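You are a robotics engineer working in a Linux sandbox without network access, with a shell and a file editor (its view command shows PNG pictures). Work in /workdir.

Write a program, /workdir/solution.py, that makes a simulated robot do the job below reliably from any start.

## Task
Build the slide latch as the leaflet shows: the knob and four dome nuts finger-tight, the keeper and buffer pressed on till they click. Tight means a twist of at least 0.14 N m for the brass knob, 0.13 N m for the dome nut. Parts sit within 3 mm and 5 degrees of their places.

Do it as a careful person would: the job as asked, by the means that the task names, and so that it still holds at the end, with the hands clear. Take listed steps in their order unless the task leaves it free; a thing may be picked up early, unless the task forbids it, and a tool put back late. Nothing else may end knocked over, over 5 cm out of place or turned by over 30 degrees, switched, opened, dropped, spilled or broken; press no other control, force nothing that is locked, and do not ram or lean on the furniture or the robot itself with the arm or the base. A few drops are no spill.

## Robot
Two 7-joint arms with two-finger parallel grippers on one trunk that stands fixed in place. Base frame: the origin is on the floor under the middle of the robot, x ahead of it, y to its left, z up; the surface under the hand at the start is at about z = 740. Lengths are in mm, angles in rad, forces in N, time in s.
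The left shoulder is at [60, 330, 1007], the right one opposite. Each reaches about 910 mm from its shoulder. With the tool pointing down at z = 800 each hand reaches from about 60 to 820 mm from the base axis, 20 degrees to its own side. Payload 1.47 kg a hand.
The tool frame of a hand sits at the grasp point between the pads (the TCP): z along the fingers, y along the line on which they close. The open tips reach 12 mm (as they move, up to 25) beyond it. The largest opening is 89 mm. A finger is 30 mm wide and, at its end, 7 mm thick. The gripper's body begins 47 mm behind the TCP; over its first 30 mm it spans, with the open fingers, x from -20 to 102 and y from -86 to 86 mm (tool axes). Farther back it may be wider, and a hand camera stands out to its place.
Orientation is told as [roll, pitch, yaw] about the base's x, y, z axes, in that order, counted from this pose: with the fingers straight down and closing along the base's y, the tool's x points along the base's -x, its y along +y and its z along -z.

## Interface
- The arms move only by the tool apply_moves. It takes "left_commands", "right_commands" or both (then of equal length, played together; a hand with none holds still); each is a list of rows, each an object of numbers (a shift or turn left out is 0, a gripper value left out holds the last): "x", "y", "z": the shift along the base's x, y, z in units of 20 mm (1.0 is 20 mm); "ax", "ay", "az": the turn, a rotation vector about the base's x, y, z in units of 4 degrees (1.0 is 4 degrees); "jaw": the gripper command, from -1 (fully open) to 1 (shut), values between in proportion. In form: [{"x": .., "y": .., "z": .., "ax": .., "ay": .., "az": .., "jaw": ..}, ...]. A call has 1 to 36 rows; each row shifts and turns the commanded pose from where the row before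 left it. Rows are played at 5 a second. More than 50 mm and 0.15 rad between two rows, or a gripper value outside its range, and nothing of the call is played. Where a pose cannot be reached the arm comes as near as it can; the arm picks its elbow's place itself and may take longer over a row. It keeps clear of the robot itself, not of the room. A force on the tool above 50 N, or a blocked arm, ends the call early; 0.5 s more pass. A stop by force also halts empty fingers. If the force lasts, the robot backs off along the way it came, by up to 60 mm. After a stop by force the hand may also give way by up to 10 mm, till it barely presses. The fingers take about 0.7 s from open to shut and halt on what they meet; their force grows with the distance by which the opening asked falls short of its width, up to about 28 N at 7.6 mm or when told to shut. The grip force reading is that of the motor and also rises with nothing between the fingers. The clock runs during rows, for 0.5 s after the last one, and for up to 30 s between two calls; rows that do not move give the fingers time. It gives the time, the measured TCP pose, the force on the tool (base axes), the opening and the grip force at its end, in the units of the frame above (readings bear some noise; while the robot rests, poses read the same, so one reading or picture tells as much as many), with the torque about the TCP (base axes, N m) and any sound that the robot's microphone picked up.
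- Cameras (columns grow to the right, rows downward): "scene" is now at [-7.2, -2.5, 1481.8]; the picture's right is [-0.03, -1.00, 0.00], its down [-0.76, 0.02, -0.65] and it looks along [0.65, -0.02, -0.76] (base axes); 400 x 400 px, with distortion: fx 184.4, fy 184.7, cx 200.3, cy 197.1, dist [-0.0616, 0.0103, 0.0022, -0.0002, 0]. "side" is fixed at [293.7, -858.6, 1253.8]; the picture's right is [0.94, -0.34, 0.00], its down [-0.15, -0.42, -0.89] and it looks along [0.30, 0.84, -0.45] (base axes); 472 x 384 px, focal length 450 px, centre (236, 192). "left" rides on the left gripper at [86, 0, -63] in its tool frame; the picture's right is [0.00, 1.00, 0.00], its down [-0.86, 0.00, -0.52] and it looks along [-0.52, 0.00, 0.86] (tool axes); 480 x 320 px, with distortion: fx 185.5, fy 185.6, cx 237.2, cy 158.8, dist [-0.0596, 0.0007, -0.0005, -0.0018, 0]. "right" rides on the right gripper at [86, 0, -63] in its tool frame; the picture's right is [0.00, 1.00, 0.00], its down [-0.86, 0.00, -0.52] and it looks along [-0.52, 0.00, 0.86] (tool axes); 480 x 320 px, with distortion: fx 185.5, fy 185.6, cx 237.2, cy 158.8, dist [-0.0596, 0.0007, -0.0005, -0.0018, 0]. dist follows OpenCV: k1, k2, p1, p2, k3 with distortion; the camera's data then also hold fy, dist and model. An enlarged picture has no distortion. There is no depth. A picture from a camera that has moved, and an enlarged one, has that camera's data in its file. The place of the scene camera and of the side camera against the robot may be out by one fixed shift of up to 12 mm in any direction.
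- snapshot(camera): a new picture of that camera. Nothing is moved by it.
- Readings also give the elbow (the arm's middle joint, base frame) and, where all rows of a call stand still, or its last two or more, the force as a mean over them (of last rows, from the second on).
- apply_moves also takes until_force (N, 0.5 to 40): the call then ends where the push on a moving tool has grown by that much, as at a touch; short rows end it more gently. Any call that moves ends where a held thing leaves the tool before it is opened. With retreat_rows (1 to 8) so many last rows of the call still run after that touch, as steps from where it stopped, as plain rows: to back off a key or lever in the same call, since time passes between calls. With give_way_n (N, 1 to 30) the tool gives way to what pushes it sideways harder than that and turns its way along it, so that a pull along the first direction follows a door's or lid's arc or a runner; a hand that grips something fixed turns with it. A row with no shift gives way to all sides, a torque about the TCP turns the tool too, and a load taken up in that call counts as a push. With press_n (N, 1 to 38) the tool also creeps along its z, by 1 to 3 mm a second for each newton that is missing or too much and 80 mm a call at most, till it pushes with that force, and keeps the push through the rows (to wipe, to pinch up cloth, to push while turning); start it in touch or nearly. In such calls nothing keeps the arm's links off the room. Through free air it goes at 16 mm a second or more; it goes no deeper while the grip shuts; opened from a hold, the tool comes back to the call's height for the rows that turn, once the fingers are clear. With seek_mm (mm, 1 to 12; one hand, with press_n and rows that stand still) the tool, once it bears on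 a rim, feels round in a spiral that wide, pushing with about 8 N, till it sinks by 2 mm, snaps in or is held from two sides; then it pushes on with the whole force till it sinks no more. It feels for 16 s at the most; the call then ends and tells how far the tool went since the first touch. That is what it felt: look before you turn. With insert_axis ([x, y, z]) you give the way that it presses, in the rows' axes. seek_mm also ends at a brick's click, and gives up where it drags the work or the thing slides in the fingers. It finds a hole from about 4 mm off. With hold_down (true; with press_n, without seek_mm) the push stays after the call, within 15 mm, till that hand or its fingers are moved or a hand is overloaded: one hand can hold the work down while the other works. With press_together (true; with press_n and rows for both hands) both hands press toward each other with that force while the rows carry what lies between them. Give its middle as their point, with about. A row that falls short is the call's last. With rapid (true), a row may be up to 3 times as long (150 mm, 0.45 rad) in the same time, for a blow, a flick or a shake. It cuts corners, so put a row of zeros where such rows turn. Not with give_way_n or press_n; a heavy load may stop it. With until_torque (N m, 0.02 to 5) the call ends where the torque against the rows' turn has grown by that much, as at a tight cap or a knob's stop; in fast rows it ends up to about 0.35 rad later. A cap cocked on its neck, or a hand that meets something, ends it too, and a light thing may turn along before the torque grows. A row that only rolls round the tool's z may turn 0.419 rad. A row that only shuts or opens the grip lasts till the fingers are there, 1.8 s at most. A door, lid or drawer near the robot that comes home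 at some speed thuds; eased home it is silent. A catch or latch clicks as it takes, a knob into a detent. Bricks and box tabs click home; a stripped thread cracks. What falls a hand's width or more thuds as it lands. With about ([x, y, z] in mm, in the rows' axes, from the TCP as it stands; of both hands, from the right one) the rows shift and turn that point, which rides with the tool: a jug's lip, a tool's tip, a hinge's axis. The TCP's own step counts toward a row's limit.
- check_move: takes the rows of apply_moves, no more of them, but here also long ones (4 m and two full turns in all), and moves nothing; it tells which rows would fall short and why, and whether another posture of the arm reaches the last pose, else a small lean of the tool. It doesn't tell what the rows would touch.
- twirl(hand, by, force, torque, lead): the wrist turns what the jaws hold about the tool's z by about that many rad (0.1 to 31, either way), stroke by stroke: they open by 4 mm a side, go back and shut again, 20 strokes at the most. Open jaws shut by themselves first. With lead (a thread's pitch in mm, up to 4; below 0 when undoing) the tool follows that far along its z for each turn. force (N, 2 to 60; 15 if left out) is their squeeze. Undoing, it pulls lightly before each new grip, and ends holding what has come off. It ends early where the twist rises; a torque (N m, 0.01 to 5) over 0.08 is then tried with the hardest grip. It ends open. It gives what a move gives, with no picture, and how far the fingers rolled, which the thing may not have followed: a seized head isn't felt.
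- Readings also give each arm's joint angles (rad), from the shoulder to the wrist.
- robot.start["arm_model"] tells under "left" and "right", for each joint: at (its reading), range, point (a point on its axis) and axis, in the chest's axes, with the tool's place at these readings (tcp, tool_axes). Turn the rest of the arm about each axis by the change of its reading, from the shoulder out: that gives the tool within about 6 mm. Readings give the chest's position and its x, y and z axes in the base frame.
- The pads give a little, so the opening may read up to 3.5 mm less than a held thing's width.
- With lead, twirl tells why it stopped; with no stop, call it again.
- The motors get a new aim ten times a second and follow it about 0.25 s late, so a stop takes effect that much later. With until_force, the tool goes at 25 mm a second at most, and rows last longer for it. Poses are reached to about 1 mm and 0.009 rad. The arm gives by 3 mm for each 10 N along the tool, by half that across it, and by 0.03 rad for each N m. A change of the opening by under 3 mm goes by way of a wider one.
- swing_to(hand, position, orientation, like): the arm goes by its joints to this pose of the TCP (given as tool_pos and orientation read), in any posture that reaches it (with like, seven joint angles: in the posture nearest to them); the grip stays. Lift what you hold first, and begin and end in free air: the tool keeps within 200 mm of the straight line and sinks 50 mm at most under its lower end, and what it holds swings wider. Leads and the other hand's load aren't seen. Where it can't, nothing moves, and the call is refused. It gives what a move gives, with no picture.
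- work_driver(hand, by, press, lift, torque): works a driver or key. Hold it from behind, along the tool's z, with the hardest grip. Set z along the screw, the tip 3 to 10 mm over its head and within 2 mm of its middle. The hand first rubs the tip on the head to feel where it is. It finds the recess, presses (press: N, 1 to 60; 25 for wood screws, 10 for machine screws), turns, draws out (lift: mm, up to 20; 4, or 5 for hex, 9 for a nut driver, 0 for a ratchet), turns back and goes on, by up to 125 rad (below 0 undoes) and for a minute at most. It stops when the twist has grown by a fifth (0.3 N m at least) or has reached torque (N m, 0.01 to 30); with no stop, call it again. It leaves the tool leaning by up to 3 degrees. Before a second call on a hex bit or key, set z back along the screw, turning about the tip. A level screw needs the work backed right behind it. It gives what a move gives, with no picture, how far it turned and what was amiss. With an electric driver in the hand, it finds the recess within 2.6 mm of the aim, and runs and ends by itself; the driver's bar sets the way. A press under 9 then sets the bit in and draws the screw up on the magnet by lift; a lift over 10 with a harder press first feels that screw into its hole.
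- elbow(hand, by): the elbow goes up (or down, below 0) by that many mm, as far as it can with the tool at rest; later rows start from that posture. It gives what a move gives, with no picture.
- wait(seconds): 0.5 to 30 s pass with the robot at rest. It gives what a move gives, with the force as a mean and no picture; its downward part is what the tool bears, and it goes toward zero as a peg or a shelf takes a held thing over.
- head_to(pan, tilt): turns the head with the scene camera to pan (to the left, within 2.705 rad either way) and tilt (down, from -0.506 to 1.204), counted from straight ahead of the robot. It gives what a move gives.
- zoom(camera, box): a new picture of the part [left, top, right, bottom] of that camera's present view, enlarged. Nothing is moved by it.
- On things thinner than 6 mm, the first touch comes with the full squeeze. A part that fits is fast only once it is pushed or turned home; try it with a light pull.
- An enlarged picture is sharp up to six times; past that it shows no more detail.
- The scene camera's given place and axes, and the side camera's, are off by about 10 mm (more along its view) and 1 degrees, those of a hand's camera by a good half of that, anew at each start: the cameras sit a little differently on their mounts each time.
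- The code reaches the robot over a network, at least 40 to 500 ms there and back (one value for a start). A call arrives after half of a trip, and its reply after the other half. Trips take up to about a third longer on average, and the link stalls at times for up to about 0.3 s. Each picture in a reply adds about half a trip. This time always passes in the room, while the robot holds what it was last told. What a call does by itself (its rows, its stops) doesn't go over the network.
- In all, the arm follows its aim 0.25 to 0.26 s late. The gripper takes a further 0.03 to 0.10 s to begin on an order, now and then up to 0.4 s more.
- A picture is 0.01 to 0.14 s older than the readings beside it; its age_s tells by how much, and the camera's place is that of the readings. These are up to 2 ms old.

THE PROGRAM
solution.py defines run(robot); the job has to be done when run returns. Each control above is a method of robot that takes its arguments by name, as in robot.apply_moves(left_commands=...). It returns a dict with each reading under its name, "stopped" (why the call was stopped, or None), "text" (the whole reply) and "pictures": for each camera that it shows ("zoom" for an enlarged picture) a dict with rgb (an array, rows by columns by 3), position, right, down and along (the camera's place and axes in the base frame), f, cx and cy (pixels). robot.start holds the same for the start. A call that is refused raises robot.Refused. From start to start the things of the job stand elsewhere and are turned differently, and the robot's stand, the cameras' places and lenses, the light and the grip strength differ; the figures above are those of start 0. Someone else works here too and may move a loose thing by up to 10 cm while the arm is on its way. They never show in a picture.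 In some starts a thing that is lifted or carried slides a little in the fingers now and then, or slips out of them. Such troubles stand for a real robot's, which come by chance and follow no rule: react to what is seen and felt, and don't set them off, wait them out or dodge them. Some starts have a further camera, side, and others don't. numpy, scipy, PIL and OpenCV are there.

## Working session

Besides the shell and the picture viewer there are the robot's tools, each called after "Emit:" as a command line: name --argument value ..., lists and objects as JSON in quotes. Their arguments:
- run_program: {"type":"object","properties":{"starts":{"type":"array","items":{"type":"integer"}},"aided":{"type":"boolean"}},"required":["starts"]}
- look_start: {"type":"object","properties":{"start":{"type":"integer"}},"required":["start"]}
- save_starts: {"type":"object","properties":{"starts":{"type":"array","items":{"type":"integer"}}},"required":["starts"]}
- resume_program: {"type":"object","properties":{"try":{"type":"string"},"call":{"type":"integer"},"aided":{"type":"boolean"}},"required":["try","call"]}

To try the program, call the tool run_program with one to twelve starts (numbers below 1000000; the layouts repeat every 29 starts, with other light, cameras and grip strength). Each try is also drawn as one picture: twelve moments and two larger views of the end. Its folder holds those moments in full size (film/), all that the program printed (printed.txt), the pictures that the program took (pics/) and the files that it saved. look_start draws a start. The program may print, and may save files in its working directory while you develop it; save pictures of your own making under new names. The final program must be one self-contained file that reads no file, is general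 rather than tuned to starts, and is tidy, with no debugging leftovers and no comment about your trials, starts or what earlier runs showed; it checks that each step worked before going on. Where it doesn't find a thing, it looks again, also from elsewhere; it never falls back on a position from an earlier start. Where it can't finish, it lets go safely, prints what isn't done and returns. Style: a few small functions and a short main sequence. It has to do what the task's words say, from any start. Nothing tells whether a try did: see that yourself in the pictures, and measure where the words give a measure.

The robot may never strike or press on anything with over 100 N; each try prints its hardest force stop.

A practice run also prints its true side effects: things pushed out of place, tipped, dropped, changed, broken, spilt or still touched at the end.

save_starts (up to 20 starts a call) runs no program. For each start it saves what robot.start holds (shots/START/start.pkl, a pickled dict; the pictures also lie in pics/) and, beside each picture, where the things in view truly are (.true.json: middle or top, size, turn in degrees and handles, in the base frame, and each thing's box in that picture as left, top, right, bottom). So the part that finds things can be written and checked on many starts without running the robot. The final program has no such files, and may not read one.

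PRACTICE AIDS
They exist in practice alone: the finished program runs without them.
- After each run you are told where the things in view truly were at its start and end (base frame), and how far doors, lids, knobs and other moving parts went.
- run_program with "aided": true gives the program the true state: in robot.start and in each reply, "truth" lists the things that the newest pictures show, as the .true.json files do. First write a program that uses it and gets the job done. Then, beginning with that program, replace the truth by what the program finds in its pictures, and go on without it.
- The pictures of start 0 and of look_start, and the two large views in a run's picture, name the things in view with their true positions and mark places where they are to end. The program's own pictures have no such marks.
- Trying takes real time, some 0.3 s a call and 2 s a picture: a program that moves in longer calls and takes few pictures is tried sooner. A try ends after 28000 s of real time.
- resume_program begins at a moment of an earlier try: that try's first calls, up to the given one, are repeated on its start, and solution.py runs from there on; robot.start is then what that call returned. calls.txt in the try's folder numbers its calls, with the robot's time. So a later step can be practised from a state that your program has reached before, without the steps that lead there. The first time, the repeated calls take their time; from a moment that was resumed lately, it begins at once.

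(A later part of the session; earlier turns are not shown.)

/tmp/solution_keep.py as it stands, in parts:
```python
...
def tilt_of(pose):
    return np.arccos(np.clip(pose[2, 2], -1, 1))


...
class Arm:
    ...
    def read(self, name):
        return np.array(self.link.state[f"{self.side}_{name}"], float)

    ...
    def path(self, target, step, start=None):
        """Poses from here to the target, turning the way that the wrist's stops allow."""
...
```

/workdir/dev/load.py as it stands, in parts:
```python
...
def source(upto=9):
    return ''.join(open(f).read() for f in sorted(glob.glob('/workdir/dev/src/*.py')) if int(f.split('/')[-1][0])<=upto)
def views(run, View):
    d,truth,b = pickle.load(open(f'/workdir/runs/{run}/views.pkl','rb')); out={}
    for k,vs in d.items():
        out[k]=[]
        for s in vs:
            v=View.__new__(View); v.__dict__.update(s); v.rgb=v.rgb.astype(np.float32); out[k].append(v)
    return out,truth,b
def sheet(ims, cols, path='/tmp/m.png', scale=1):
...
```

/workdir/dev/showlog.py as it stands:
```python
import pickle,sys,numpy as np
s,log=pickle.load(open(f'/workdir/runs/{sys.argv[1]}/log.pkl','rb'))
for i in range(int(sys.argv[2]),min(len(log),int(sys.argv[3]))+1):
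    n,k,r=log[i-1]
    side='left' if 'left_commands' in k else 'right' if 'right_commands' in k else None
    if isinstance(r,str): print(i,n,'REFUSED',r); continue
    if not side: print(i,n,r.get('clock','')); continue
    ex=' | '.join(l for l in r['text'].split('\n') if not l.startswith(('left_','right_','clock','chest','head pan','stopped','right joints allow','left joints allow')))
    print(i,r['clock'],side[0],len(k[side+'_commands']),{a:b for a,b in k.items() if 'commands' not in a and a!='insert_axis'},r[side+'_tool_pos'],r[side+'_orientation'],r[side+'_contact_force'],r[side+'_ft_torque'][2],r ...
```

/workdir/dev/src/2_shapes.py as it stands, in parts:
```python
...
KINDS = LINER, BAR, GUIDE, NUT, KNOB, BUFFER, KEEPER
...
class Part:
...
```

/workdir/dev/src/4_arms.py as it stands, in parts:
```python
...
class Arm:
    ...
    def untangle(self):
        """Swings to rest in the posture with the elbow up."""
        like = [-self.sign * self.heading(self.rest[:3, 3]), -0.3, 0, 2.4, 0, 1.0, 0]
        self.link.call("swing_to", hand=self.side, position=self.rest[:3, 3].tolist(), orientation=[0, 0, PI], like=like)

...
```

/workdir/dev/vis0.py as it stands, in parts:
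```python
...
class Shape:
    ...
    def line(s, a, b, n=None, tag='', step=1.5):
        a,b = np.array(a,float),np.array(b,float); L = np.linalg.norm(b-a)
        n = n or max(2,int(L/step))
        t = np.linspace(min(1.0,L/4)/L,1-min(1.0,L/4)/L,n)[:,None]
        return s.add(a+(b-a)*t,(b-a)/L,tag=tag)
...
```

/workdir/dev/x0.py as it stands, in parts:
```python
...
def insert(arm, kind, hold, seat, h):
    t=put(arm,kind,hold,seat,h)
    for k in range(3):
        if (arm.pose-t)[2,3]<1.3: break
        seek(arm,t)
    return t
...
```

```bash
cd /workdir && for s in 1 2 3 4 5 7 8 9 10 11 12 13; do echo "== $s"; grep -n -E "Trouble" runs/025_start$s/printed.txt | cut -c1-150 | head -3; done; cat > dev/t8.py <<'EOF'
import pickle,re,numpy as np,glob,sys
np.set_printoptions(precision=1, suppress=True, linewidth=200)
for d in sorted(glob.glob(f'/workdir/runs/{sys.argv[1]}_*')):
    s,log=pickle.load(open(d+'/log.pkl','rb')); L=open(d+'/printed.txt').read().split('\n')
    for i,l in enumerate(L):
        m=re.match(r'\[(\d+)\]   pull (\w+)',l)
        if m:
            n=int(m[1]); _,k,r=log[n-1]; _,k0,r0=log[n-2]; side='left' if 'left_commands' in k else 'right'
            print(d[-7:],n,m[2],L[i-1][6:44],'| rows',len(k[side+'_commands']),'uf',round(k['until_force'],1),'dz',round(r[side+'_tool_pos'][2]-r0[side+'_tool_pos'][2],1),'F',r[side+'_contact_force'],r[side+'_width'],(r['stopped'] or '')[26:70],'NEXT',L[i+1][:22], 'LEFT' if 'left the tool' in L[i+1] else '')
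EOF
python3 dev/t8.py 025
```

```text
== 1
61:Trouble: the right hand did not get where it should (stopped in row 5 (right hand): the held thing left the tool; the commanded pose is now the mea
70:Trouble: the dome nut sits askew in the fingers.
82:Trouble: the dome nut cannot be put down as it is held.
== 2
27:Trouble: the slide bar does not lie still.
33:Trouble: the slide bar does not lie still.
93:Trouble: the right hand did not get where it should (stopped in row 5 (right hand): the held thing left the tool; the commanded pose is now the mea
== 3
140:Trouble: the right hand did not get where it should (stopped in row 1 (right hand): the held thing left the tool; the commanded pose is now the me
142:Trouble: no knob is to be seen.
144:Trouble: no knob is to be seen.
== 4
139:Trouble: the right hand did not get where it should (stopped in row 4 (right hand): the held thing left the tool; the commanded pose is now the me
141:Trouble: no knob is to be seen.
143:Trouble: no knob is to be seen.
== 5
14:Trouble: the liner is not where it was.
116:Trouble: apply_moves was refused: row 1 steps farther than a row can; nothing moved.
172:Trouble: the buffer sits askew in the fingers.
== 7
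7:Trouble: the liner is not where it was.
35:Trouble: the fingers missed the slide bar.
61:Trouble: the guide has left the fingers.
== 8
== 9
59:Trouble: the right hand did not get where it should (stopped in row 5 (right hand): the held thing left the tool; the commanded pose is now the mea
75:Trouble: the dome nut does not go onto its seat.
86:Trouble: the dome nut cannot be put down as it is held.
== 10
14:Trouble: the liner is not where it was.
18:Trouble: the right hand did not get where it should (stopped in row 11 (right hand): the held thing left the tool; the commanded pose is now the me
37:Trouble: the left hand did not get where it should (stopped in row 12 (left hand): the held thing left the tool; the commanded pose is now the meas
== 11
15:Trouble: the fingers missed the liner.
91:Trouble: the right hand did not get where it should (out of reach).
93:Trouble: the dome nut has left the fingers.
== 12
16:Trouble: the liner is not where it was.
52:Trouble: the left hand did not get where it should (stopped in row 9 (left hand): the held thing left the tool; the commanded pose is now the measu
== 13
48:Trouble: the left hand did not get where it should (stopped in row 5 (left hand): the held thing left the tool; the commanded pose is now the measu
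56:Trouble: the dome nut cannot be put down as it is held.
68:Trouble: the dome nut cannot be put down as it is held.
_start1 248 False   turned [0.68 0.19 6.43] [ 0.3 -3.2   | rows 13 uf 9.5 dz 0.0 F [4.4, -1.2, -3.6] 16.8  NEXT Trouble: the right han LEFT
_start1 278 False   turned [ 0.57  0.2  13.5 ] [-1.8 -0. | rows 12 uf 8.5 dz 4.6 F [0.7, 0.7, -0.4] 16.8  NEXT [282]   in hand 0.48 0 
_start1 322 False   turned [ 0.54 -0.23 14.  ] [-2.8 -1. | rows 12 uf 9.3 dz 4.0 F [0.6, 0.4, -1.2] 16.6  NEXT [326]   in hand 0.5 0. 
_start1 362 False   turned [ 0.93  0.07 13.6 ] [-1.5 -0. | rows 13 uf 10.6 dz 5.3 F [-0.1, -0.5, -1.2] 16.8  NEXT [366]   in hand 0.51 0 
_start1 374 False   turned [1.44 0.31 8.2 ] [-0.2 -3.8   | rows 13 uf 9.8 dz 5.5 F [0.9, -1.0, -0.2] 16.8  NEXT [378]   in hand 0.53 0 
_start1 383 False   turned [ 1.15 -0.21  7.88] [ 0.4 -0. | rows 13 uf 9.6 dz 4.7 F [0.5, -0.1, -0.4] 16.8  NEXT Trouble: the dome nut  
start11 229 True   turned [ 0.37 -0.26  7.54] [-1.4  1. | rows 12 uf 8.0 dz 0.0 F [-0.7, -0.1, -1.8] 16.9 nd): the force on the tool changed by as muc NEXT [231]   strokes left 0 
start11 282 True   turned [0.48 0.14 7.26] [-1.2 -1.3   | rows 12 uf 8.7 dz 0.1 F [0.2, -1.0, -1.8] 17.1 and): the force on the tool changed by as mu NEXT [284]   strokes right  
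start11 368 False   turned [-0.49  0.12  6.89] [-2.8  2. | rows 12 uf 9.1 dz 0.1 F [4.5, -0.2, -6.3] 16.7  NEXT Trouble: the left hand LEFT
start12 215 True   turned [-0.03  0.19  6.82] [-1.   1. | rows 12 uf 8.7 dz 0.0 F [0.6, 1.0, -1.7] 17.0 nd): the force on the tool changed by as muc NEXT [217]   strokes left 0 
start12 262 True   turned [ 0.11 -0.07  6.99] [-2.1 -0. | rows 12 uf 8.3 dz 0.0 F [-1.9, -0.6, -1.6] 16.7 and): the force on the tool changed by as mu NEXT [264]   strokes right  
start12 315 True   turned [-0.35  0.15  6.72] [-1.4 -1. | rows 12 uf 8.6 dz 0.0 F [0.0, -0.3, -1.4] 16.8 and): the force on the tool changed by as mu NEXT [317]   strokes left 0 
start12 363 True   turned [-0.06  0.3   6.69] [-2.7 -2. | rows 13 uf 10.1 dz 0.0 F [-0.2, 0.0, -0.8] 17.0 and): the force on the tool changed by as mu NEXT [365]   strokes right  
start12 419 True   turned [ 0.06 -0.24  5.84] [-0.4 -0. | rows 12 uf 8.5 dz 1.8 F [0.5, 0.6, -5.4] 29.6 and): the force on the tool changed by as mu NEXT [423]   strokes left 0 
start12 470 False   lower 9 [ 0.31  0.99 -0.38] [-3.9  2 | rows 15 uf 13.6 dz 4.3 F [0.0, 2.2, -0.9] 19.6  NEXT [474]   in hand 0.91 0 
start12 480 True   lower 9 [ 0.11  1.06 -0.47] [-1.4  3 | rows 11 uf 5.5 dz 0.0 F [0.3, 0.7, -0.1] 19.6 d): the force on the tool changed by as much NEXT [484]   seen 0.91 [ 0. 
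start12 505 True   lower 9 [ 0.07  0.01 -0.21] [-0.1 -0 | rows 11 uf 5.5 dz 0.0 F [-1.4, 0.0, -2.0] 34.1 nd): the force on the tool changed by as muc NEXT [509]   seen 0.89 [-0. 
start13 193 False   turned [-0.11  0.34  6.68] [-2.   2. | rows 12 uf 8.5 dz 0.0 F [2.9, 1.3, -4.9] 17.1  NEXT Trouble: the left hand LEFT
start13 225 False   turned [-0.29  0.37 12.69] [-2.1 -0. | rows 13 uf 10.1 dz 5.7 F [0.0, 0.0, -0.3] 17.1  NEXT Trouble: the dome nut  
start13 273 False   turned [ 1.13 -0.2  12.55] [ 0.2 -0. | rows 12 uf 9.2 dz 4.2 F [-0.3, -0.4, -0.4] 17.0  NEXT Trouble: the dome nut  
start13 309 False   turned [ 1.15 -0.67 13.75] [-0.7 -0. | rows 11 uf 7.3 dz 4.1 F [-0.4, 0.0, 0.2] 17.0  NEXT Trouble: the dome nut  
_start2 245 True   turned [ 0.07 -0.34  7.43] [-2.2  1. | rows 12 uf 9.1 dz 0.1 F [-0.4, 1.6, -2.6] 17.0 nd): the force on the tool changed by as muc NEXT [247]   strokes left 0 
_start2 318 False   turned [-0.77 -0.1   7.29] [-4.6 -4. | rows 12 uf 9.4 dz 0.1 F [-0.5, -2.6, -7.4] 16.6  NEXT Trouble: the right han LEFT
_start3 224 True   turned [-0.3   0.01  7.1 ] [-3.8  2. | rows 13 uf 10.7 dz 0.0 F [-0.8, 1.6, -0.5] 17.0 and): the force on the tool changed by as mu NEXT [226]   strokes right  
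_start3 278 True   turned [ 0.13 -0.03  7.23] [-2.4 -0. | rows 13 uf 11.1 dz 0.0 F [0.1, 1.5, -0.6] 17.3 and): the force on the tool changed by as mu NEXT [280]   strokes right  
_start3 338 True   turned [1.04 0.69 7.21] [0.7 0.1 2.2 | rows 12 uf 7.7 dz 0.0 F [0.1, 0.0, 0.5] 16.5 and): the force on the tool changed by as mu NEXT [340]   strokes right  
_start3 407 True   turned [ 1.08 -0.09  7.69] [-3.6 -2. | rows 12 uf 8.4 dz 0.0 F [-1.3, -1.3, -0.3] 16.9 nd): the force on the tool changed by as muc NEXT [409]   strokes right  
_start3 468 False   turned [ 0.32 -0.99  6.39] [-0.4  0. | rows 12 uf 9.1 dz 1.8 F [-1.0, 0.6, -8.1] 29.7  NEXT Trouble: the right han LEFT
_start4 226 True   turned [ 0.49 -0.58  7.26] [-2.4  1. | rows 13 uf 9.6 dz 0.0 F [1.4, -2.5, -0.9] 16.8 nd): the force on the tool changed by as muc NEXT [228]   strokes left 0 
_start4 274 True   turned [0.02 0.06 7.37] [-1.3 -1.5   | rows 14 uf 11.9 dz 0.1 F [2.8, 0.1, -2.8] 17.1 and): the force on the tool changed by as mu NEXT [277]   strokes right  
_start4 331 True   turned [0.22 0.23 7.09] [-2.  -2.9   | rows 12 uf 9.0 dz 0.1 F [-0.5, -4.3, -1.6] 16.9 and): the force on the tool changed by as mu NEXT [336]   strokes left 0 
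_start4 389 True   turned [ 0.06 -0.04  7.44] [-2.1 -0. | rows 12 uf 9.2 dz 0.1 F [-0.1, -1.2, -0.9] 16.7 and): the force on the tool changed by as mu NEXT [391]   strokes right  
_start4 446 False   turned [1.17 0.3  6.24] [-0.4 -0.9   | rows 12 uf 8.5 dz 1.6 F [-2.3, -0.6, -9.8] 29.6  NEXT Trouble: the right han LEFT
_start5 230 True   turned [-0.31  0.03  6.26] [-3.3 -3. | rows 12 uf 8.2 dz 0.0 F [-1.0, -2.5, -1.5] 17.0 nd): the force on the tool changed by as muc NEXT [232]   strokes left 0 
_start5 286 True   turned [-0.86 -0.18  6.98] [0.9 4.3  | rows 12 uf 8.4 dz 0.0 F [0.3, 3.5, -0.3] 16.9 nd): the force on the tool changed by as muc NEXT [291]   strokes right  
_start5 344 True   turned [0.16 0.15 6.22] [-2.7  0.2   | rows 13 uf 9.7 dz 0.0 F [0.2, 2.8, -0.5] 16.7 and): the force on the tool changed by as mu NEXT [346]   strokes left 0 
_start5 407 True   turned [-0.18 -0.15  6.73] [-2.3 -0. | rows 13 uf 10.4 dz 0.0 F [-4.5, -2.2, -5.0] 17.3 and): the force on the tool changed by as mu NEXT [413]   strokes right  
_start5 469 True   turned [0.63 0.68 5.71] [-0.9  0.5   | rows 12 uf 8.9 dz 1.8 F [0.0, -0.1, -4.2] 29.5 and): the force on the tool changed by as mu NEXT [473]   strokes right  
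_start5 536 False   lower 15 [ 0.19  0.05 -2.08] [-12.5  | rows 21 uf 25.9 dz -0.2 F [1.9, -0.9, -5.7] 19.6  NEXT [540]   in hand 0.21 0 
_start5 571 True   lower 9 [-0.63  0.99 -0.95] [-0.3 -0 | rows 11 uf 5.5 dz 0.0 F [-1.8, 2.8, -1.0] 19.4 d): the force on the tool changed by as much NEXT [575]   seen 0.88 [-0. 
_start5 596 True   lower 12 [-0.22 -0.09 -0.41] [ 0.4   | rows 11 uf 5.5 dz 0.0 F [0.7, 0.4, -4.7] 33.9 nd): the force on the tool changed by as muc NEXT [601]   seen 0.87 [-0. 
_start7 311 False   turned [-0.01 -0.23  6.84] [-3.  -3. | rows 13 uf 10.6 dz 0.0 F [0.2, -3.0, -9.6] 17.0  NEXT Trouble: the right han LEFT
_start7 370 False   turned [ 1.8  -0.36 12.22] [-1.2 -1. | rows 13 uf 9.7 dz 5.3 F [1.5, 0.1, 0.5] 16.7  NEXT [374]   in hand 0.51 0 
_start7 383 False   turned [ 2.13 -0.55  7.74] [ 2.3 -2. | rows 13 uf 10.1 dz 4.3 F [-0.7, -0.3, -0.2] 16.7  NEXT [387]   in hand 0.53 0 
_start7 392 False   turned [ 1.99 -0.51  8.14] [ 2.8 -1. | rows 11 uf 7.4 dz 3.9 F [-0.3, 0.2, -0.2] 16.7  NEXT Trouble: the dome nut  
_start7 432 False   turned [ 0.41  0.09 11.56] [-1.  -0. | rows 12 uf 8.6 dz 4.2 F [-0.1, 0.2, -0.6] 16.9  NEXT [436]   in hand 0.47 0 
_start8 205 True   turned [0.62 0.04 6.68] [-2.5 -0.9   | rows 12 uf 8.9 dz 0.0 F [0.5, -0.2, -0.5] 17.3 and): the force on the tool changed by as mu NEXT [207]   strokes right  
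_start8 257 True   turned [-0.15 -0.08  6.53] [-1.  -2. | rows 12 uf 7.9 dz 0.0 F [-0.7, -1.1, 0.0] 16.6 and): the force on the tool changed by as mu NEXT [259]   strokes right  
_start8 308 True   turned [0.08 0.28 6.76] [-2.1 -0.5   | rows 12 uf 8.1 dz 0.0 F [-0.3, 0.1, -0.5] 16.9 and): the force on the tool changed by as mu NEXT [310]   strokes right  
_start8 360 True   turned [-0.04 -0.15  6.88] [-1.3  0. | rows 12 uf 8.7 dz 0.0 F [-0.4, 0.7, 0.4] 16.8 and): the force on the tool changed by as mu NEXT [362]   strokes right  
_start8 420 True   turned [ 0.42 -0.02  5.62] [-0.6 -0. | rows 12 uf 9.4 dz 1.8 F [-0.7, 0.5, -4.4] 29.5 and): the force on the tool changed by as mu NEXT [424]   strokes right  
_start8 473 True   seek stopped in row 1 (right hand):  | rows 11 uf 6.6 dz 0.0 F [-0.3, 0.3, -0.8] 19.5 nd): the force on the tool changed by as muc NEXT [477]   seen 0.94 [-0. 
_start8 497 True   lower 9 [ 0.   -0.01 -0.34] [ 1.3  1 | rows 11 uf 5.5 dz 0.0 F [-2.2, 0.0, -4.5] 34.2 nd): the force on the tool changed by as muc NEXT [503]   seen 0.82 [-0. 
_start9 224 False   turned [0.27 0.18 7.5 ] [-1.9 -1.2   | rows 13 uf 9.6 dz 0.0 F [2.4, 1.1, -7.5] 16.9  NEXT Trouble: the right han LEFT
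_start9 265 False   turned [ 1.4   0.35 14.2 ] [-1.4 -1. | rows 13 uf 9.7 dz 5.6 F [0.5, -0.3, -0.2] 16.9  NEXT [269]   in hand 0.67 0 
_start9 274 False   turned [ 0.61 -0.05 13.98] [0.  0.1  | rows 12 uf 9.1 dz 3.7 F [0.4, 0.0, -1.0] 16.9  NEXT [278]   in hand 0.61 0 
_start9 282 False   turned [ 0.23 -0.2  14.11] [1.4 0.5  | rows 12 uf 8.8 dz 4.3 F [0.1, -0.1, -0.9] 16.9  NEXT Trouble: the dome nut  
_start9 327 False   turned [ 1.03 -0.23 14.86] [-2.2  0. | rows 14 uf 11.6 dz 5.3 F [1.0, -0.2, -0.4] 16.5  NEXT Trouble: the dome nut  
_start9 362 False   turned [ 0.77 -0.26 14.12] [-2.5  1. | rows 13 uf 10.2 dz 5.1 F [-0.5, 0.2, -0.7] 17.0  NEXT Trouble: the dome nut  
```

```bash
cd /workdir && for s in 2:18:40 5:8:24 5:108:120 7:3:14 7:28:75 ; do IFS=: read a b c <<< $s; echo "== $a"; sed -n ${b},${c}p runs/025_start$a/printed.txt | cut -c1-135; done
```

```text
== 2
[100]   in hand 0.93 0.94 [-0.13 -0.02 -0.03] [ 0.28 -2.6  -0.26]
[107]   lower 5 [ 0.76 -0.42  0.77] [ 0.  -0.1  0.2] []
[111]   seen 0.97 [ 0.27 -0.43 -0.2 ] [-0.24 -1.94 -4.23]
[111] STEP slide bar [675.03 -29.95] t 191.8
[115]   spot slide bar left [481.8  226.49] 0.8 [ 2.07 -5.49] -0.0 tilt 0.06 cost 1.1
[118]   spot slide bar left [480.69 223.65] 0.72 [-1.1  -2.83] 0.0 tilt 0.06 cost 1.1
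[121]   spot slide bar left [480.45 226.01] 0.77 [-0.25  2.35] -0.0 tilt 0.06 cost 1.1
[124]   spot slide bar left [482.14 223.94] 0.66 [ 1.69 -2.07] -0.0 tilt 0.06 cost 1.1
[127]   spot slide bar left [481.71 226.  ] 0.78 [-0.43  2.07] 0.0 tilt 0.06 cost 1.1
Trouble: the slide bar does not lie still.
[134]   spot slide bar left [480.11 232.43] 0.7 [-0.13  0.4 ] 0.02 tilt 0.06 cost 1.1
[137]   spot slide bar left [482.73 220.28] 0.58 [  2.62 -12.15] -0.01 tilt 0.06 cost 1.1
[140]   spot slide bar left [481.85 217.5 ] 0.66 [-0.88 -2.78] 0.0 tilt 0.06 cost 1.1
[143]   spot slide bar left [483.56 215.13] 0.63 [ 1.71 -2.38] -0.0 tilt 0.06 cost 1.1
[146]   spot slide bar left [484.4  203.31] 0.51 [  0.84 -11.82] -0.01 tilt 0.06 cost 1.1
Trouble: the slide bar does not lie still.
[153]   spot slide bar left [480.26 232.12] 0.67 [0.02 0.13] 0.02 tilt 0.06 cost 1.1
[156]   spot slide bar left [479.63 231.93] 0.83 [-0.63 -0.19] -0.01 tilt 0.06 cost 1.1
[164]   taken 22.2 27.8 0.73 [ 0.7   0.59 -0.11] [-0.06 -0.6  -0.16]
[167]   in hand 0.6 0.73 [ 0.01  0.04 -0.04] [-0.05  4.21 -1.01]
[169]   lower 5 [-0.55 -0.51  0.37] [ 0.9  0.  -0.5] []
[173]   seen 0.75 [-0.18  0.44 -1.04] [-3.02  0.66 -3.85]
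[173] STEP guide [675.07  15.05] t 276.9
== 5
[71]   taken 24.1 28.0 0.9 [-0.33 -0.34  0.88] [0.23 0.6  0.89]
[74]   in hand 0.92 0.9 [0.03 0.02 0.11] [ 0.3   1.57 -0.56]
[79]   lower 5 [-0.36 -0.27 -0.53] [2.  0.6 2.6] []
[83]   seen 0.95 [ 0.06 -0.31 -0.19] [ 0.46 -1.51 11.66]
[83] STEP liner [575.05 -75.09] t 150.4
[86]   spot liner left [663.5  140.32] 0.0 [-1.   -6.13] 0.0 tilt 0 cost 0.7
Trouble: the liner is not where it was.
[94]   spot liner left [713.78 164.5 ] 0.92 [0.06 0.23] 0.0 tilt 0.48 cost 5.3
[97]   spot liner left [713.71 164.59] 0.94 [-0.07  0.09] -0.0 tilt 0.48 cost 5.3
[103]   taken 31.4 27.8 0.95 [-0.47 -0.15  0.5 ] [-0.45 -0.01  0.51]
[103]   aside [445.06 -15.05]
[106]   in hand 0.95 0.95 [-0.06 -0.09  0.02] [-0.28  2.1   0.02]
[113]   spot liner right [445.68 -15.41] 0.98 [-0.05 -0.07] -0.01 tilt 0 cost 0.4
[116]   spot liner right [445.27 -15.64] 0.97 [-0.4  -0.23] -0.0 tilt 0 cost 0.4
[121]   taken 23.9 27.8 0.87 [-0.5   1.17  0.18] [ 0.01 -0.41  0.19]
[124]   in hand 0.69 0.87 [-0.03 -0.02  0.12] [-0.53 -6.11  0.34]
[128]   lower 5 [-1.73 -0.31  2.57] [ 0.4 -0.5  0.5] []
== 5
[364]     stroke 5 16.8 [-1.6 -0.9  0.4] [-0.17  0.39 -0.01]
[366]     stroke 6 16.7 [0.9 0.  0.6] [-0.07  1.59  0.89]
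[370]   creep 4.04 [0.16 0.27 0.35] 17.6
[371]   tight after 4.64 turns
[374]   seen 0.92 [ 0.1   0.19 -0.03] [ 0.13  0.37 28.88]
[374] STEP dome nut [547.05 -75.09] t 731.4
[379]   spot dome nut right [ 680.9  -160.21] 0.81 [2.65 1.88] -0.32 tilt 0 cost 0.8
[382]   spot dome nut right [ 680.69 -160.08] 0.85 [-0.22  0.13] -0.17 tilt 0.24 cost 1.7
Trouble: apply_moves was refused: row 1 steps farther than a row can; nothing moved.
[390]   spot dome nut right [ 681.05 -160.2 ] 0.85 [ 0.36 -0.12] 0.06 tilt 0.24 cost 1.1
[393]   spot dome nut right [ 680.94 -160.34] 0.82 [-0.11 -0.14] -0.01 tilt 0.24 cost 1.1
[400]   taken 17.3 28.4 0.92 [-0.44  0.07 -0.04] [-0.    0.18  0.07]
[403]   in hand 0.83 0.92 [0.12 0.01 0.12] [ 0.06 13.41  0.  ]
== 7
[36] base [ 724.91 -130.07  775.2 ] -1.0950644822238509
[56] survey [('dome nut', 529, -180), ('dome nut', 551, -90), ('buffer', 562, -246), ('dome nut', 593, -336), ('knob', 641, -145), ('ke
[56] STEP liner [724.96 -85.07] t 105.9
[59]   spot liner right [641.03  17.87] 0.15 [0.6  1.68] -0.28 tilt 0.06 cost 0.9
Trouble: the liner is not where it was.
[73]   spot liner right [543.72  13.45] 0.96 [ 0.6  -0.34] 0.0 tilt 0.06 cost 0.8
[76]   spot liner right [543.47  13.54] 0.96 [-0.25  0.09] -0.0 tilt 0.06 cost 0.8
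[81]   taken 24.5 24.2 0.84 [0.03 0.53 0.13] [ 0.53 -0.6   0.16]
[84]   in hand 0.94 0.84 [-0.09  0.02  0.11] [ -0.42 -12.16  -0.1 ]
[86]   lower 5 [0.47 0.29 1.51] [-1.8  0.4 -0.2] []
[87]   seek stopped in row 1 (right hand): it sank and bears again, or is held from two sides; the commanded pose is now the measured o
[88]   lower 5 [-0.8  -1.14 -0.06] [-0.7  0.2  1.5] []
== 7
[134]   lower 5 [ 0.38 -0.24  1.39] [-0.4 -0.6  0.5] []
[135]   seek stopped in row 1 (right hand): it sank and bears again, or is held from two sides; the commanded pose is now the measured 
[136]   lower 5 [-0.43 -0.95  0.29] [-0.9  0.1  0.3] []
[140]   seen 0.97 [-0.14 -0.68  0.19] [ 2.73 -3.49 -7.86]
[140] STEP slide bar [ 724.91 -130.07] t 258.9
[143]   spot slide bar right [ 814.27 -106.52] 0.53 [ 0.45 -0.41] -0.0 tilt 0.36 cost 5.2
[146]   spot slide bar right [ 813.97 -107.51] 0.61 [-0.3  -0.99] -0.01 tilt 0.36 cost 5.2
Trouble: the fingers missed the slide bar.
[157]   spot slide bar right [ 815.79 -107.57] 0.52 [-0.2  -0.24] 0.01 tilt 0.36 cost 5.2
[160]   spot slide bar right [ 815.82 -106.78] 0.6 [0.02 0.79] 0.0 tilt 0.36 cost 5.2
[169]   taken 7.6 23.8 0.62 [-0.69  0.69 -0.54] [-0.29 -0.26 -0.4 ]
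[169]   aside [500.   -65.03]
[172]   in hand 0.74 0.62 [0.21 0.04 0.04] [ 0.31 19.46 -1.38]
[178]   spot slide bar right [501.69 -65.15] 0.73 [1.15 0.55] 0.0 tilt 0 cost 0.8
[181]   spot slide bar right [501.62 -63.41] 0.72 [-0.06  1.74] 0.0 tilt 0 cost 0.8
[184]   spot slide bar right [500.26 -64.25] 0.74 [-1.36 -0.85] -0.0 tilt 0 cost 0.8
[187]   spot slide bar right [501.57 -64.29] 0.71 [ 1.3  -0.03] 0.0 tilt 0 cost 0.8
[193]   taken 22.0 24.2 0.73 [-0.35  0.61 -0.1 ] [ 0.03 -0.09 -0.1 ]
[196]   in hand 0.8 0.73 [-0.07  0.02 -0.04] [-0.08  4.   -0.41]
[198]   lower 5 [0.27 0.04 0.14] [ 1.3 -0.6 -1.5] []
[202]   seen 0.76 [ 0.1  -0.44 -0.76] [-0.92  0.4   1.  ]
[202] STEP guide [724.96 -85.07] t 346.3
[205]   spot guide right [615.43  93.21] 0.93 [0.28 0.1 ] 0.0 tilt 0.06 cost 1.1
[208]   spot guide right [615.49  92.98] 0.95 [ 0.06 -0.23] -0.0 tilt 0.06 cost 1.1
[213]   taken 24.0 24.2 0.88 [ 1.16  0.56 -0.8 ] [ 0.64  0.4  -0.83]
[216]   in hand 0.85 0.88 [ 0.11 -0.02  0.15] [0.14 6.49 0.95]
[219]   lower 5 [ 0.31 -0.45  0.16] [ 0.1 -0.9 -0.7] []
[223]   seen 0.82 [ 0.48 -0.42 -0.3 ] [ 2.   -6.57 -0.8 ]
[223] STEP guide [ 724.87 -175.07] t 378.6
[227]   spot guide left [724.33 111.43] 0.95 [0.56 0.49] 0.0 tilt 0 cost 4.1
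[230]   spot guide left [724.22 111.48] 0.95 [-0.11  0.05] -0.0 tilt 0 cost 4.1
[236]   taken 24.2 23.6 0.91 [-0.3  -0.08  1.19] [-1.01  0.42  1.18]
[236]   aside [520.   -65.03]
Trouble: the guide has left the fingers.
[244]   spot guide left [723.53 110.94] 0.96 [0.64 0.38] 0.0 tilt 0 cost 4.1
[247]   spot guide left [723.32 111.18] 0.95 [-0.21  0.24] -0.0 tilt 0 cost 4.1
[252]   taken 24.1 23.7 0.94 [ 0.67 -0.26  0.48] [0.57 0.75 0.48]
[252]   aside [520.   -65.03]
[255]   in hand 0.86 0.94 [-0.06 -0.02  0.11] [ 0.04  0.84 -0.18]
[262]   spot guide right [520.72 -66.33] 0.89 [ 0.45 -0.72] -0.0 tilt 0 cost 0.8
[265]   spot guide right [520.73 -66.3 ] 0.89 [0.02 0.03] -0.0 tilt 0 cost 0.8
[272]   taken 24.0 23.9 0.87 [-0.21  0.55  0.29] [-0.04  0.45  0.29]
[275]   in hand 0.89 0.87 [ 0.09 -0.03  0.  ] [0.22 3.04 1.  ]
[281]   lower 5 [ 0.09 -0.31 -0.1 ] [-0.2  0.4 -1.5] []
[285]   seen 0.8 [ 0.24  0.05 -0.59] [ 0.92 -5.72 -3.07]
[285] STEP dome nut [752.96 -85.1 ] t 476.2
[288]   spot dome nut right [550.52 -92.02] 0.85 [-1.07 -0.15] -0.39 tilt 0.18 cost 1.1
[291]   spot dome nut right [550.48 -92.03] 0.86 [-0.04 -0.01] -0.0 tilt 0.18 cost 1.1
```

```bash
cd /workdir && for s in 10:11:24 11:11:22 12:12:20 12:47:60 ; do IFS=: read a b c <<< $s; echo "== $a"; sed -n ${b},${c}p runs/025_start$a/printed.txt | cut -c1-135; done; python3 dev/showlog.py 025_start11 328 340 | cut -c1-330; python3 dev/showlog.py 025_start11 388 390 | cut -c1-330
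```

```text
== 10
[88]   seen 0.97 [-0.31  0.2   0.  ] [ 1.4  -5.77 -4.08]
[88] STEP liner [ 575.06 -124.96] t 156.6
[92]   spot liner right [671.26 -33.02] 0.16 [5.04 2.95] 0.25 tilt 0 cost 1.1
Trouble: the liner is not where it was.
[100]   spot liner right [ 694.11 -103.92] 0.94 [0.7  0.13] -0.0 tilt 0.36 cost 2.1
[104]   spot liner right [ 694.1  -104.15] 0.9 [-0.01 -0.23] -0.0 tilt 0.36 cost 2.1
[110]   taken 23.9 28.2 0.93 [ 0.97  0.16 -0.37] [ 0.98 -0.3  -0.37]
Trouble: the right hand did not get where it should (stopped in row 11 (right hand): the held thing left the tool; the commanded pose i
[118]   spot liner right [ 649.22 -110.5 ] 0.97 [ 1.02 -0.1 ] -0.0 tilt 0.06 cost 1.4
[121]   spot liner right [ 649.02 -110.36] 0.95 [-0.2   0.14] 0.0 tilt 0.06 cost 1.4
[126]   taken 24.0 27.7 0.94 [0.21 0.17 0.94] [0.09 0.12 0.94]
[129]   in hand 0.87 0.94 [-0.19  0.04  2.58] [ -0.29 -10.68  -0.46]
[132]   in hand 0.9 0.94 [-0.09 -0.03 -0.04] [-0.23 -2.14 -0.2 ]
[139]   lower 5 [0.42 0.48 0.33] [-0.9 -0.7  1.4] []
== 11
[83]   seen 0.96 [ 0.45 -0.28 -0.4 ] [ -0.61   0.41 -14.27]
[83] STEP liner [625.04 -24.88] t 137.0
[87]   spot liner right [ 409.87 -127.76] 0.95 [-0.19  0.86] -0.0 tilt 0 cost 0.4
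[90]   spot liner right [ 410.2  -127.84] 0.97 [ 0.32 -0.08] 0.0 tilt 0 cost 0.4
Trouble: the fingers missed the liner.
[100]   spot liner right [ 462.04 -166.6 ] 0.97 [0.53 0.1 ] -0.0 tilt 0 cost 0.4
[103]   spot liner right [ 462.12 -166.29] 0.96 [0.08 0.31] 0.0 tilt 0 cost 0.4
[110]   taken 24.1 28.1 0.95 [ 0.82 -0.61 -0.41] [ 0.76 -0.07 -0.41]
[113]   in hand 0.93 0.95 [-0.08  0.02 -0.06] [ 0.46  3.21 -0.4 ]
[120]   lower 5 [0.84 0.09 0.69] [0.  0.7 0.5] []
[124]   seen 0.94 [ 0.5  -0.15 -0.33] [ 0.13 -1.46  9.88]
[124] STEP slide bar [625.08  20.12] t 194.1
== 12
[74]   lower 5 [ 0.09 -0.22  0.16] [0.2 0.2 0.8] []
[78]   seen 0.97 [ 0.56 -0.28 -0.08] [-1.08 -2.79 -6.33]
[78] STEP liner [625.02 -24.94] t 148.3
[81]   spot liner left [761.22 381.31] 0.14 [4.19 5.47] 0.18 tilt 0.12 cost 0.9
Trouble: the liner is not where it was.
[88]   spot liner left [712.18 427.75] 0.97 [-0.21  0.08] -0.01 tilt 0.36 cost 1.4
[91]   spot liner left [712.05 427.8 ] 0.95 [-0.13  0.05] 0.0 tilt 0.36 cost 1.4
[96]   taken 24.2 27.7 0.96 [-0.46 -0.32  0.12] [-0.08 -0.34  0.27]
[99]   in hand 0.92 0.96 [-0.18  0.02  0.04] [-0.19 -5.44  0.08]
== 12
[177]   seen 0.78 [-0.08  0.51 -0.87] [ 0.22 -5.09 -2.01]
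[177] STEP dome nut [653.    65.06] t 310.4
[180]   spot dome nut left [398.29  75.34] 0.86 [-0.47  1.82] -0.1 tilt 0 cost 0.4
[183]   spot dome nut left [398.4   75.01] 0.89 [ 0.11 -0.32] 0.01 tilt 0 cost 0.4
[189]   taken 17.1 28.5 0.92 [-0.13 -0.14  0.  ] [ 0.22 -0.01  0.  ]
Trouble: the left hand did not get where it should (stopped in row 9 (left hand): the held thing left the tool; the commanded pose is n
[197]   spot dome nut left [439.89  71.71] 0.67 [-3.56 -2.65] -0.42 tilt 0 cost 0.4
[200]   spot dome nut left [440.68  72.45] 0.9 [0.8  0.74] -0.03 tilt 0 cost 0.4
[208]   taken 17.0 28.2 0.82 [-0.1  -0.24 -0.3 ] [ 0.35  0.19 -0.3 ]
[211]   in hand 0.78 0.82 [ 0.06 -0.01  0.03] [-0.07  8.5  -0.01]
[213]   lower 4 [-0.16  0.22  6.92] [0.8 0.4 0.6] []
[214]   turned [-0.03  0.19  6.82] [-1.   1.   3.2]
[215]   pull True 3.2
[217]   strokes left 0 240
328 572.7 r 1 {} [523.6, -133.1, 766.4] [0.002, -0.005, 2.822] [-0.3, 0.5, 0.9] 0.0 16.7  
329 wait 573.8
330 zoom 
331 577.5 r 14 {} [590.0, 48.6, 848.0] [0.005, 0.003, -2.178] [0.4, -0.5, -0.4] 0.04 16.7  right hand out of reach, approached as far as the arm can: row 13 (row 13: joint 1 at its end (1 is at the shoulder); short by 13.0 mm and 0.087 rad)
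332 578.3 r 1 {} [589.9, 48.7, 847.8] [-0.002, -0.002, -2.178] [0.0, 0.1, -1.3] -0.01 16.7  right hand out of reach, approached as far as the arm can: row 1 (row 1: joint 1 at its end (1 is at the shoulder); short by 17.0 mm and 0.087 rad)
333 580.9 r 9 {} [497.1, 10.8, 782.9] [0.003, 0.0, -2.096] [1.2, -2.1, 5.8] -0.05 0.0  
334 581.6 r 1 {} [496.6, 10.7, 782.6] [0.005, 0.003, -2.083] [3.4, 1.6, 10.3] -0.02 0.0  
335 582.4 r 1 {} [496.5, 10.9, 782.8] [0.005, 0.0, -2.084] [3.8, 1.4, 7.8] 0.01 0.0  
336 583.5 r 1 {} [495.1, 10.6, 783.1] [0.003, -0.004, -2.082] [0.0, -0.4, 2.2] -0.01 0.0 row 1 (right hand): the held thing left the tool; the commanded  
337 584.5 r 1 {} [495.1, 10.5, 782.9] [0.003, -0.004, -2.081] [-0.7, 1.6, -0.9] 0.0 10.1  
338 588.6 r 17 {} [340.5, -480.7, 985.1] [-0.004, 0.002, -3.14] [0.4, -0.8, 0.4] -0.02 10.1  
339 593.0 l 17 {} [440.2, 8.6, 957.3] [0.0, 0.346, 3.142] [0.9, 0.2, 0.4] 0.01 59.6  
340 wait 594.0
388 zoom 
389 662.1 r 16 {} [602.0, -74.0, 844.7] [-0.003, 0.0, -2.03] [-0.9, 2.2, 0.0] 0.02 0.0 row 9 (right hand): the held thing left the tool; the commanded  
390 668.2 r 27 {} [340.2, -482.2, 986.1] [-0.003, -0.001, 3.137] [-0.6, 0.6, -0.5] -0.01 0.0  
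```

```bash
cd /workdir && cat > dev/t9.py <<'EOF'
import sys,re; sys.path.insert(0,'/workdir/dev')
from load import *
exec(source(4))
NAMES={'liner':'nylon liner','slide bar':'slide bar','guide':'bolt guide','dome nut':'dome nut','knob':'brass knob','buffer':'rubber buffer','keeper':'brass keeper'}
K={k.name:k for k in KINDS}
for d in sorted(glob.glob(f'/workdir/runs/{sys.argv[1]}_*')):
    s,log=pickle.load(open(d+'/log.pkl','rb')); L=open(d+'/printed.txt').read().split('\n'); V={v['n']:v for v in pickle.load(open(d+'/views.pkl','rb'))}
    for l in L:
        m=re.match(r'\[(\d+)\]   in hand (.*)',l)
        if not m: continue
        n=int(m[1]); v=V[n]; T=[t for t in log[n-1][2].get('truth',[]) if t['name']==NAMES[v['kind']]]
        mid=Part(K[v['kind']],v['pose']).middle
        if not T: print(d[-7:],n,v['kind'],'no truth',m[2]); continue
        t=min(T,key=lambda t:norm(t['centre']-mid)); e=(t['centre']-mid)@v['tool'][:3,:3]
        nums=[float(x) for x in re.findall(r'-?\d+\.?\d*',m[2])]
        if norm(e)>1.6 or t['tilt']>2 or abs(nums[6])>30 or abs(nums[4])>1.2: print(d[-7:],n,v['kind'],'true err(tool)',e.round(1),'tilt',t['tilt'],'believed tilt',round(np.degrees(tilt_of(v['pose']))),'|',m[2])
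EOF
python3 dev/t9.py 025; python3 - <<'EOF'
import pickle,numpy as np,glob
s,log=pickle.load(open('/workdir/runs/025_start11/log.pkl','rb'))
for side in ('right','left'): print([j['range'] for j in s['arm_model'][side]['joints']] if 'joints' in s['arm_model'][side] else s['arm_model'][side].keys())
for i in list(range(200,340,8))+[330,331]:
    r=log[i][2]
    if 'right_joint angles' in r: print(i,r['right_tool_pos'],r['right_joint angles'])
EOF
```

```text
_start1 282 dome nut true err(tool) [  1.8   0.1 -10.4] tilt 3 believed tilt 0 | 0.48 0.87 [0.02 0.   4.59] [-0.02  6.43  0.03]
_start1 285 dome nut true err(tool) [ 1.7  0.6 -9.8] tilt 3 believed tilt 0 | 0.61 0.87 [ 0.   -0.   -0.47] [ 0.02  3.8  -0.05]
_start1 309 dome nut true err(tool) [0.3 0.4 0. ] tilt 0 believed tilt 0 | 0.81 0.91 [0.56 0.01 0.57] [-0.04 93.6   0.08]
_start1 312 dome nut true err(tool) [ 1.  -0.2 -0.2] tilt 6 believed tilt 0 | 0.86 0.91 [ 0.01 -0.   -0.02] [-0.05 -2.75  0.09]
_start1 326 dome nut true err(tool) [ 2.1  0.3 -8.7] tilt 6 believed tilt 0 | 0.5 0.91 [-0.03  0.    5.53] [  0.02 -11.12  -0.02]
_start1 329 dome nut true err(tool) [  2.   -0.3 -14.9] tilt 5 believed tilt 0 | 0.52 0.91 [-0.01  0.01 -0.08] [-0.   -0.76  0.  ]
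_start1 366 dome nut true err(tool) [ 3.2 -0.1 -9.1] tilt 14 believed tilt 0 | 0.51 0.88 [-0.02  0.01  5.47] [-0.02 -8.51 -0.  ]
_start1 369 dome nut true err(tool) [  3.2   0.6 -14.7] tilt 14 believed tilt 1 | 0.52 0.88 [-0.01  0.04  0.22] [ 0.04 -2.74 -0.06]
_start1 378 dome nut true err(tool) [  3.6   0.1 -14.2] tilt 13 believed tilt 0 | 0.53 0.88 [-0.04  0.01 -0.09] [-0.06 -4.59  0.02]
start10 129 liner true err(tool) [-0.6 -0.2  2.4] tilt 0 believed tilt 0 | 0.87 0.94 [-0.19  0.04  2.58] [ -0.29 -10.68  -0.46]
start11 113 liner true err(tool) [-0.6  1.6  0.2] tilt 1 believed tilt 0 | 0.93 0.95 [-0.08  0.02 -0.06] [ 0.46  3.21 -0.4 ]
start11 142 slide bar true err(tool) [-0.6 -0.6 -1.4] tilt 0 believed tilt 0 | 0.62 0.66 [-0.07  0.01  0.04] [-0.    1.81  0.35]
start11 359 dome nut true err(tool) [-0.1  0.4  0.5] tilt 0 believed tilt 0 | 0.72 0.78 [ 0.51 -0.01  0.48] [ -0.06 104.47   0.04]
start11 362 dome nut true err(tool) [-0.1 -0.4 -0.5] tilt 6 believed tilt 0 | 0.78 0.78 [0.   0.01 0.03] [-0.04  3.67  0.07]
start12 466 buffer true err(tool) [ 1.6 -0.2 -0.8] tilt 0 believed tilt 0 | 0.92 0.82 [-0.09 -0.01 -0.08] [ -0.11 -12.15   0.  ]
start13 71 liner true err(tool) [-1.1  0.5 -1.1] tilt 0 believed tilt 0 | 0.86 0.87 [-0.04 -0.02 -0.01] [-0.43 -1.1   0.51]
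start13 116 slide bar true err(tool) [-0.3  0.5 -0.6] tilt 0 believed tilt 0 | 0.72 0.72 [-0.03  0.06  1.23] [ 0.04 -8.59  0.63]
start13 229 dome nut true err(tool) [  1.2   0.5 -11.2] tilt 1 believed tilt 0 | 0.51 0.91 [0.69 0.   3.37] [-0.   96.27  0.  ]
start13 232 dome nut true err(tool) [  0.3   1.1 -14.5] tilt 6 believed tilt 0 | 0.53 0.91 [1.03 0.04 0.37] [-0.01 99.99 -0.02]
start13 235 dome nut true err(tool) [  1.5   0.1 -15.4] tilt 12 believed tilt 0 | 0.45 0.91 [ 0.01 -0.01  0.02] [0.01 0.21 0.  ]
start13 277 dome nut true err(tool) [ -0.1   0.7 -11.4] tilt 3 believed tilt 0 | 0.58 0.87 [ 0.01 -0.02  0.17] [-0.03 -0.56  0.02]
_start2 341 dome nut true err(tool) [-4.   0.5 -1.1] tilt 7 believed tilt 0 | 0.53 0.77 [ 1.15 -0.   -0.59] [ -0.03 219.46   0.05]
_start3 88 liner true err(tool) [-0.7 -0.6  1.9] tilt 0 believed tilt 0 | 0.85 0.92 [-0.06  0.02  2.66] [-0.35 -2.41  0.4 ]
_start4 95 liner true err(tool) [-1.6  0.4 -0.7] tilt 0 believed tilt 0 | 0.92 0.94 [-0.16 -0.01 -0.19] [ 0.31 -3.76 -0.24]
_start5 525 buffer true err(tool) [ 1.2 -0.1 -1.2] tilt 0 believed tilt 0 | 0.81 0.89 [-0.11 -0.   -0.  ] [ 0.02 -8.72 -0.01]
_start5 540 buffer true err(tool) [-0.5  0.5 -1.2] tilt 1 believed tilt 0 | 0.21 0.89 [ 0.89 -0.01 -1.17] [ -0.02 104.88  -0.01]
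_start5 543 buffer true err(tool) [-1.4  0.3 -1.2] tilt 0 believed tilt 0 | 0.27 0.89 [ 0.84 -0.02 -1.18] [ -0.07 100.44  -0.01]
_start7 107 liner true err(tool) [-1.5 -0.2  2.6] tilt 2 believed tilt 0 | 0.74 0.96 [-1.26  0.02  1.36] [  0.54 -95.47  -0.62]
_start7 110 liner true err(tool) [-0.9  0.2  0.2] tilt 4 believed tilt 0 | 0.81 0.96 [-0.08 -0.06  0.14] [ 0.28  3.09 -0.11]
_start7 129 liner true err(tool) [ 0.9 -1.   2.8] tilt 0 believed tilt 0 | 0.81 0.92 [0.01 0.05 2.77] [-0.01 -0.7  -0.02]
_start7 216 guide true err(tool) [ 0.4 -1.1  1.1] tilt 0 believed tilt 0 | 0.85 0.88 [ 0.11 -0.02  0.15] [0.14 6.49 0.95]
_start7 331 dome nut true err(tool) [ 1.3 -0.3 -0.2] tilt 1 believed tilt 0 | 0.85 0.92 [ 0.69 -0.01  0.54] [-0.12 93.45  0.09]
_start7 335 dome nut true err(tool) [ 0.5 -0.1 -0.7] tilt 5 believed tilt 0 | 0.92 0.92 [ 0.11 -0.01 -0.03] [-0.17 12.79  0.1 ]
_start7 374 dome nut true err(tool) [ 5.  -0.1 -9.7] tilt 19 believed tilt 0 | 0.51 0.84 [-0.02  0.03  4.55] [ 0.01  0.16 -0.02]
_start7 377 dome nut true err(tool) [-1.  -0.2 14.8] tilt 0 believed tilt 0 | 0.53 0.84 [ 0.01 -0.02 -0.19] [0.   2.01 0.06]
_start7 387 dome nut true err(tool) [  5.5  -0.7 -14.1] tilt 20 believed tilt 0 | 0.53 0.84 [ 0.03 -0.03 -0.21] [0.05 2.22 0.08]
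_start7 396 dome nut true err(tool) [  5.6   0.3 -14.1] tilt 20 believed tilt 0 | 0.47 0.84 [-0.02 -0.01 -0.13] [ 0.02 -1.04 -0.  ]
_start7 436 dome nut true err(tool) [  3.2   0.3 -10.9] tilt 5 believed tilt 0 | 0.47 0.84 [-0.69 -0.07  1.96] [  -0.   -100.9     0.02]
_start8 118 slide bar true err(tool) [0.5 0.2 2.3] tilt 1 believed tilt 0 | 0.56 0.77 [-0.   -0.06  5.55] [-0.03 -1.13  2.32]
_start8 121 slide bar true err(tool) [-0.3 -0.1 -2.9] tilt 1 believed tilt 0 | 0.72 0.77 [-0.04  0.12  3.07] [-0.11 -1.34  5.06]
_start8 124 slide bar true err(tool) [ 0.4 -0.3 -6.2] tilt 1 believed tilt 0 | 0.81 0.77 [-0.1  -0.03  0.41] [  0.03 -10.9    2.47]
_start9 95 liner true err(tool) [-2.1  0.9  0.6] tilt 0 believed tilt 0 | 0.89 0.92 [-0.1  -0.04  0.01] [-0.18 -7.77  0.15]
_start9 115 liner true err(tool) [-1.8  0.3 -0.1] tilt 0 believed tilt 0 | 0.87 0.89 [ 0.08 -0.03  0.06] [-0.13 11.5  -0.07]
_start9 139 slide bar true err(tool) [-1.3  1.7 -0.1] tilt 0 believed tilt 0 | 0.62 0.69 [ 0.06 -0.13 -0.07] [-0.03  5.67  1.32]
_start9 269 dome nut true err(tool) [  0.1   0.5 -10.8] tilt 4 believed tilt 0 | 0.67 0.71 [-0.01 -0.   -0.17] [-0.02  1.61 -0.02]
_start9 278 dome nut true err(tool) [ 1.   0.3 -9.8] tilt 4 believed tilt 0 | 0.61 0.71 [ 0.01  0.01 -0.14] [-0.    1.5   0.05]
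_start9 286 dome nut true err(tool) [  1.1   1.  -10.6] tilt 4 believed tilt 0 | 0.57 0.71 [-0.01  0.03  2.53] [ 0.06 -2.97 -0.03]
_start9 289 dome nut true err(tool) [  0.8  -0.1 -12.7] tilt 4 believed tilt 0 | 0.61 0.71 [-0.01  0.03 -0.01] [ 0.03 -1.44 -0.02]
_start9 331 dome nut true err(tool) [-0.4  0.6 -9.1] tilt 1 believed tilt 0 | 0.45 0.79 [ 0.01 -0.02 -0.07] [ 0.03  4.04 -0.01]
dict_keys(['at', 'range', 'point', 'axis', 'slides', 'tcp', 'tool_axes'])
dict_keys(['at', 'range', 'point', 'axis', 'slides', 'tcp', 'tool_axes'])
200 [341.7, -481.9, 984.1] [0.887, -1.166, -0.929, 2.403, -0.831, 1.648, 0.312]
208 [341.7, -481.9, 984.1] [0.887, -1.166, -0.929, 2.403, -0.831, 1.648, 0.312]
216 [341.7, -481.8, 984.1] [0.887, -1.164, -0.929, 2.403, -0.831, 1.648, 0.312]
224 [341.7, -481.8, 984.1] [0.887, -1.164, -0.929, 2.403, -0.829, 1.646, 0.312]
232 [341.7, -481.9, 984.0] [0.885, -1.164, -0.929, 2.403, -0.829, 1.646, 0.312]
240 [341.7, -481.9, 984.1] [0.885, -1.162, -0.929, 2.403, -0.829, 1.646, 0.311]
248 [341.7, -481.8, 984.1] [0.883, -1.161, -0.929, 2.403, -0.827, 1.644, 0.311]
264 [586.8, -308.7, 806.4] [2.143, -0.915, -1.904, 1.925, -0.997, 1.098, 0.962]
272 [652.4, -23.1, 845.7] [3.03, -1.166, -1.953, 1.14, -1.044, 1.428, 0.391]
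280 [653.8, -25.0, 830.4] [3.042, -1.166, -2.007, 1.138, -1.009, 1.391, 0.899]
288 [652.8, -25.7, 823.3] [2.988, -1.279, -1.826, 1.157, -1.203, 1.468, -1.147]
296 [653.2, -25.5, 822.8] [2.986, -1.292, -1.81, 1.155, -1.216, 1.475, -1.143]
304 [652.5, -24.3, 822.2] [2.981, -1.3, -1.794, 1.162, -1.234, 1.477, -1.145]
312 [652.8, -25.1, 822.9] [3.002, -1.267, -1.852, 1.143, -1.176, 1.463, -0.312]
328 [523.6, -133.1, 766.5] [2.498, -0.909, -1.981, 2.023, -1.045, 0.99, 1.395]
336 [495.1, 10.5, 782.9] [2.765, -1.45, -1.6, 1.787, -1.461, 1.52, 0.346]
330 [590.0, 48.6, 848.0] [3.054, -1.388, -1.569, 1.241, -1.403, 1.63, 0.195]
331 [589.9, 48.7, 847.8] [3.06, -1.389, -1.569, 1.229, -1.398, 1.635, 0.19]
```

```bash
cd /workdir && python3 - <<'EOF'
import pickle,numpy as np,glob
import matplotlib; matplotlib.use('Agg')
EOF
python3 - <<'EOF'
import pickle,numpy as np,glob,sys
sys.path.insert(0,'/workdir/dev')
from load import *
import cv2
ims=[]
for d in sorted(glob.glob('/workdir/runs/025_*')):
    s,log=pickle.load(open(d+'/log.pkl','rb'))
    im=np.full((260,700,3),255,np.uint8)
    for y in (-3,-2,-1,0,1,2,3): cv2.line(im,(0,130-40*y),(700,130-40*y),(200,200,200) if y else (0,0,0))
    ez=[]
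    for i,(n,k,r) in enumerate(log):
        if isinstance(r,str) or 'right_joint angles' not in r: continue
        if n=='swing_to': cv2.line(im,(i,0),(i,260),(255,0,0) if k['hand']=='right' else (0,0,255))
        for side,c,c2 in (('right',(255,0,0),(255,160,0)),('left',(0,0,255),(0,190,255))):
            j=r[side+'_joint angles']; cv2.circle(im,(i,int(130-40*j[2])),1,c,-1); cv2.circle(im,(i,int(130-40*j[0])),1,c2,-1); ez.append(r[side+'_elbow'][2])
    cv2.putText(im,d[-7:]+f' min elbow z {min(ez)}',(5,12),0,0.45,(0,0,0)); ims.append(im)
print(s['arm_model']['right']['range'],s['arm_model']['left']['range'])
sheet(ims,3,scale=0.75)
EOF
```

```text
[[-3.05433, 3.05433], [-2.02458, 2.05949], [-3.05433, 3.05433], [-0.05236, 3.15905], [-3.05433, 3.05433], [-1.65806, 3.10669], [-3.05433, 3.05433]] [[-3.05433, 3.05433], [-2.02458, 2.05949], [-3.05433, 3.05433], [-0.05236, 3.15905], [-3.05433, 3.05433], [-1.65806, 3.10669], [-3.05433, 3.05433]]Traceback (most recent call last):
  File "<stdin>", line 2, in <module>
ModuleNotFoundError: No module named 'matplotlib'
```

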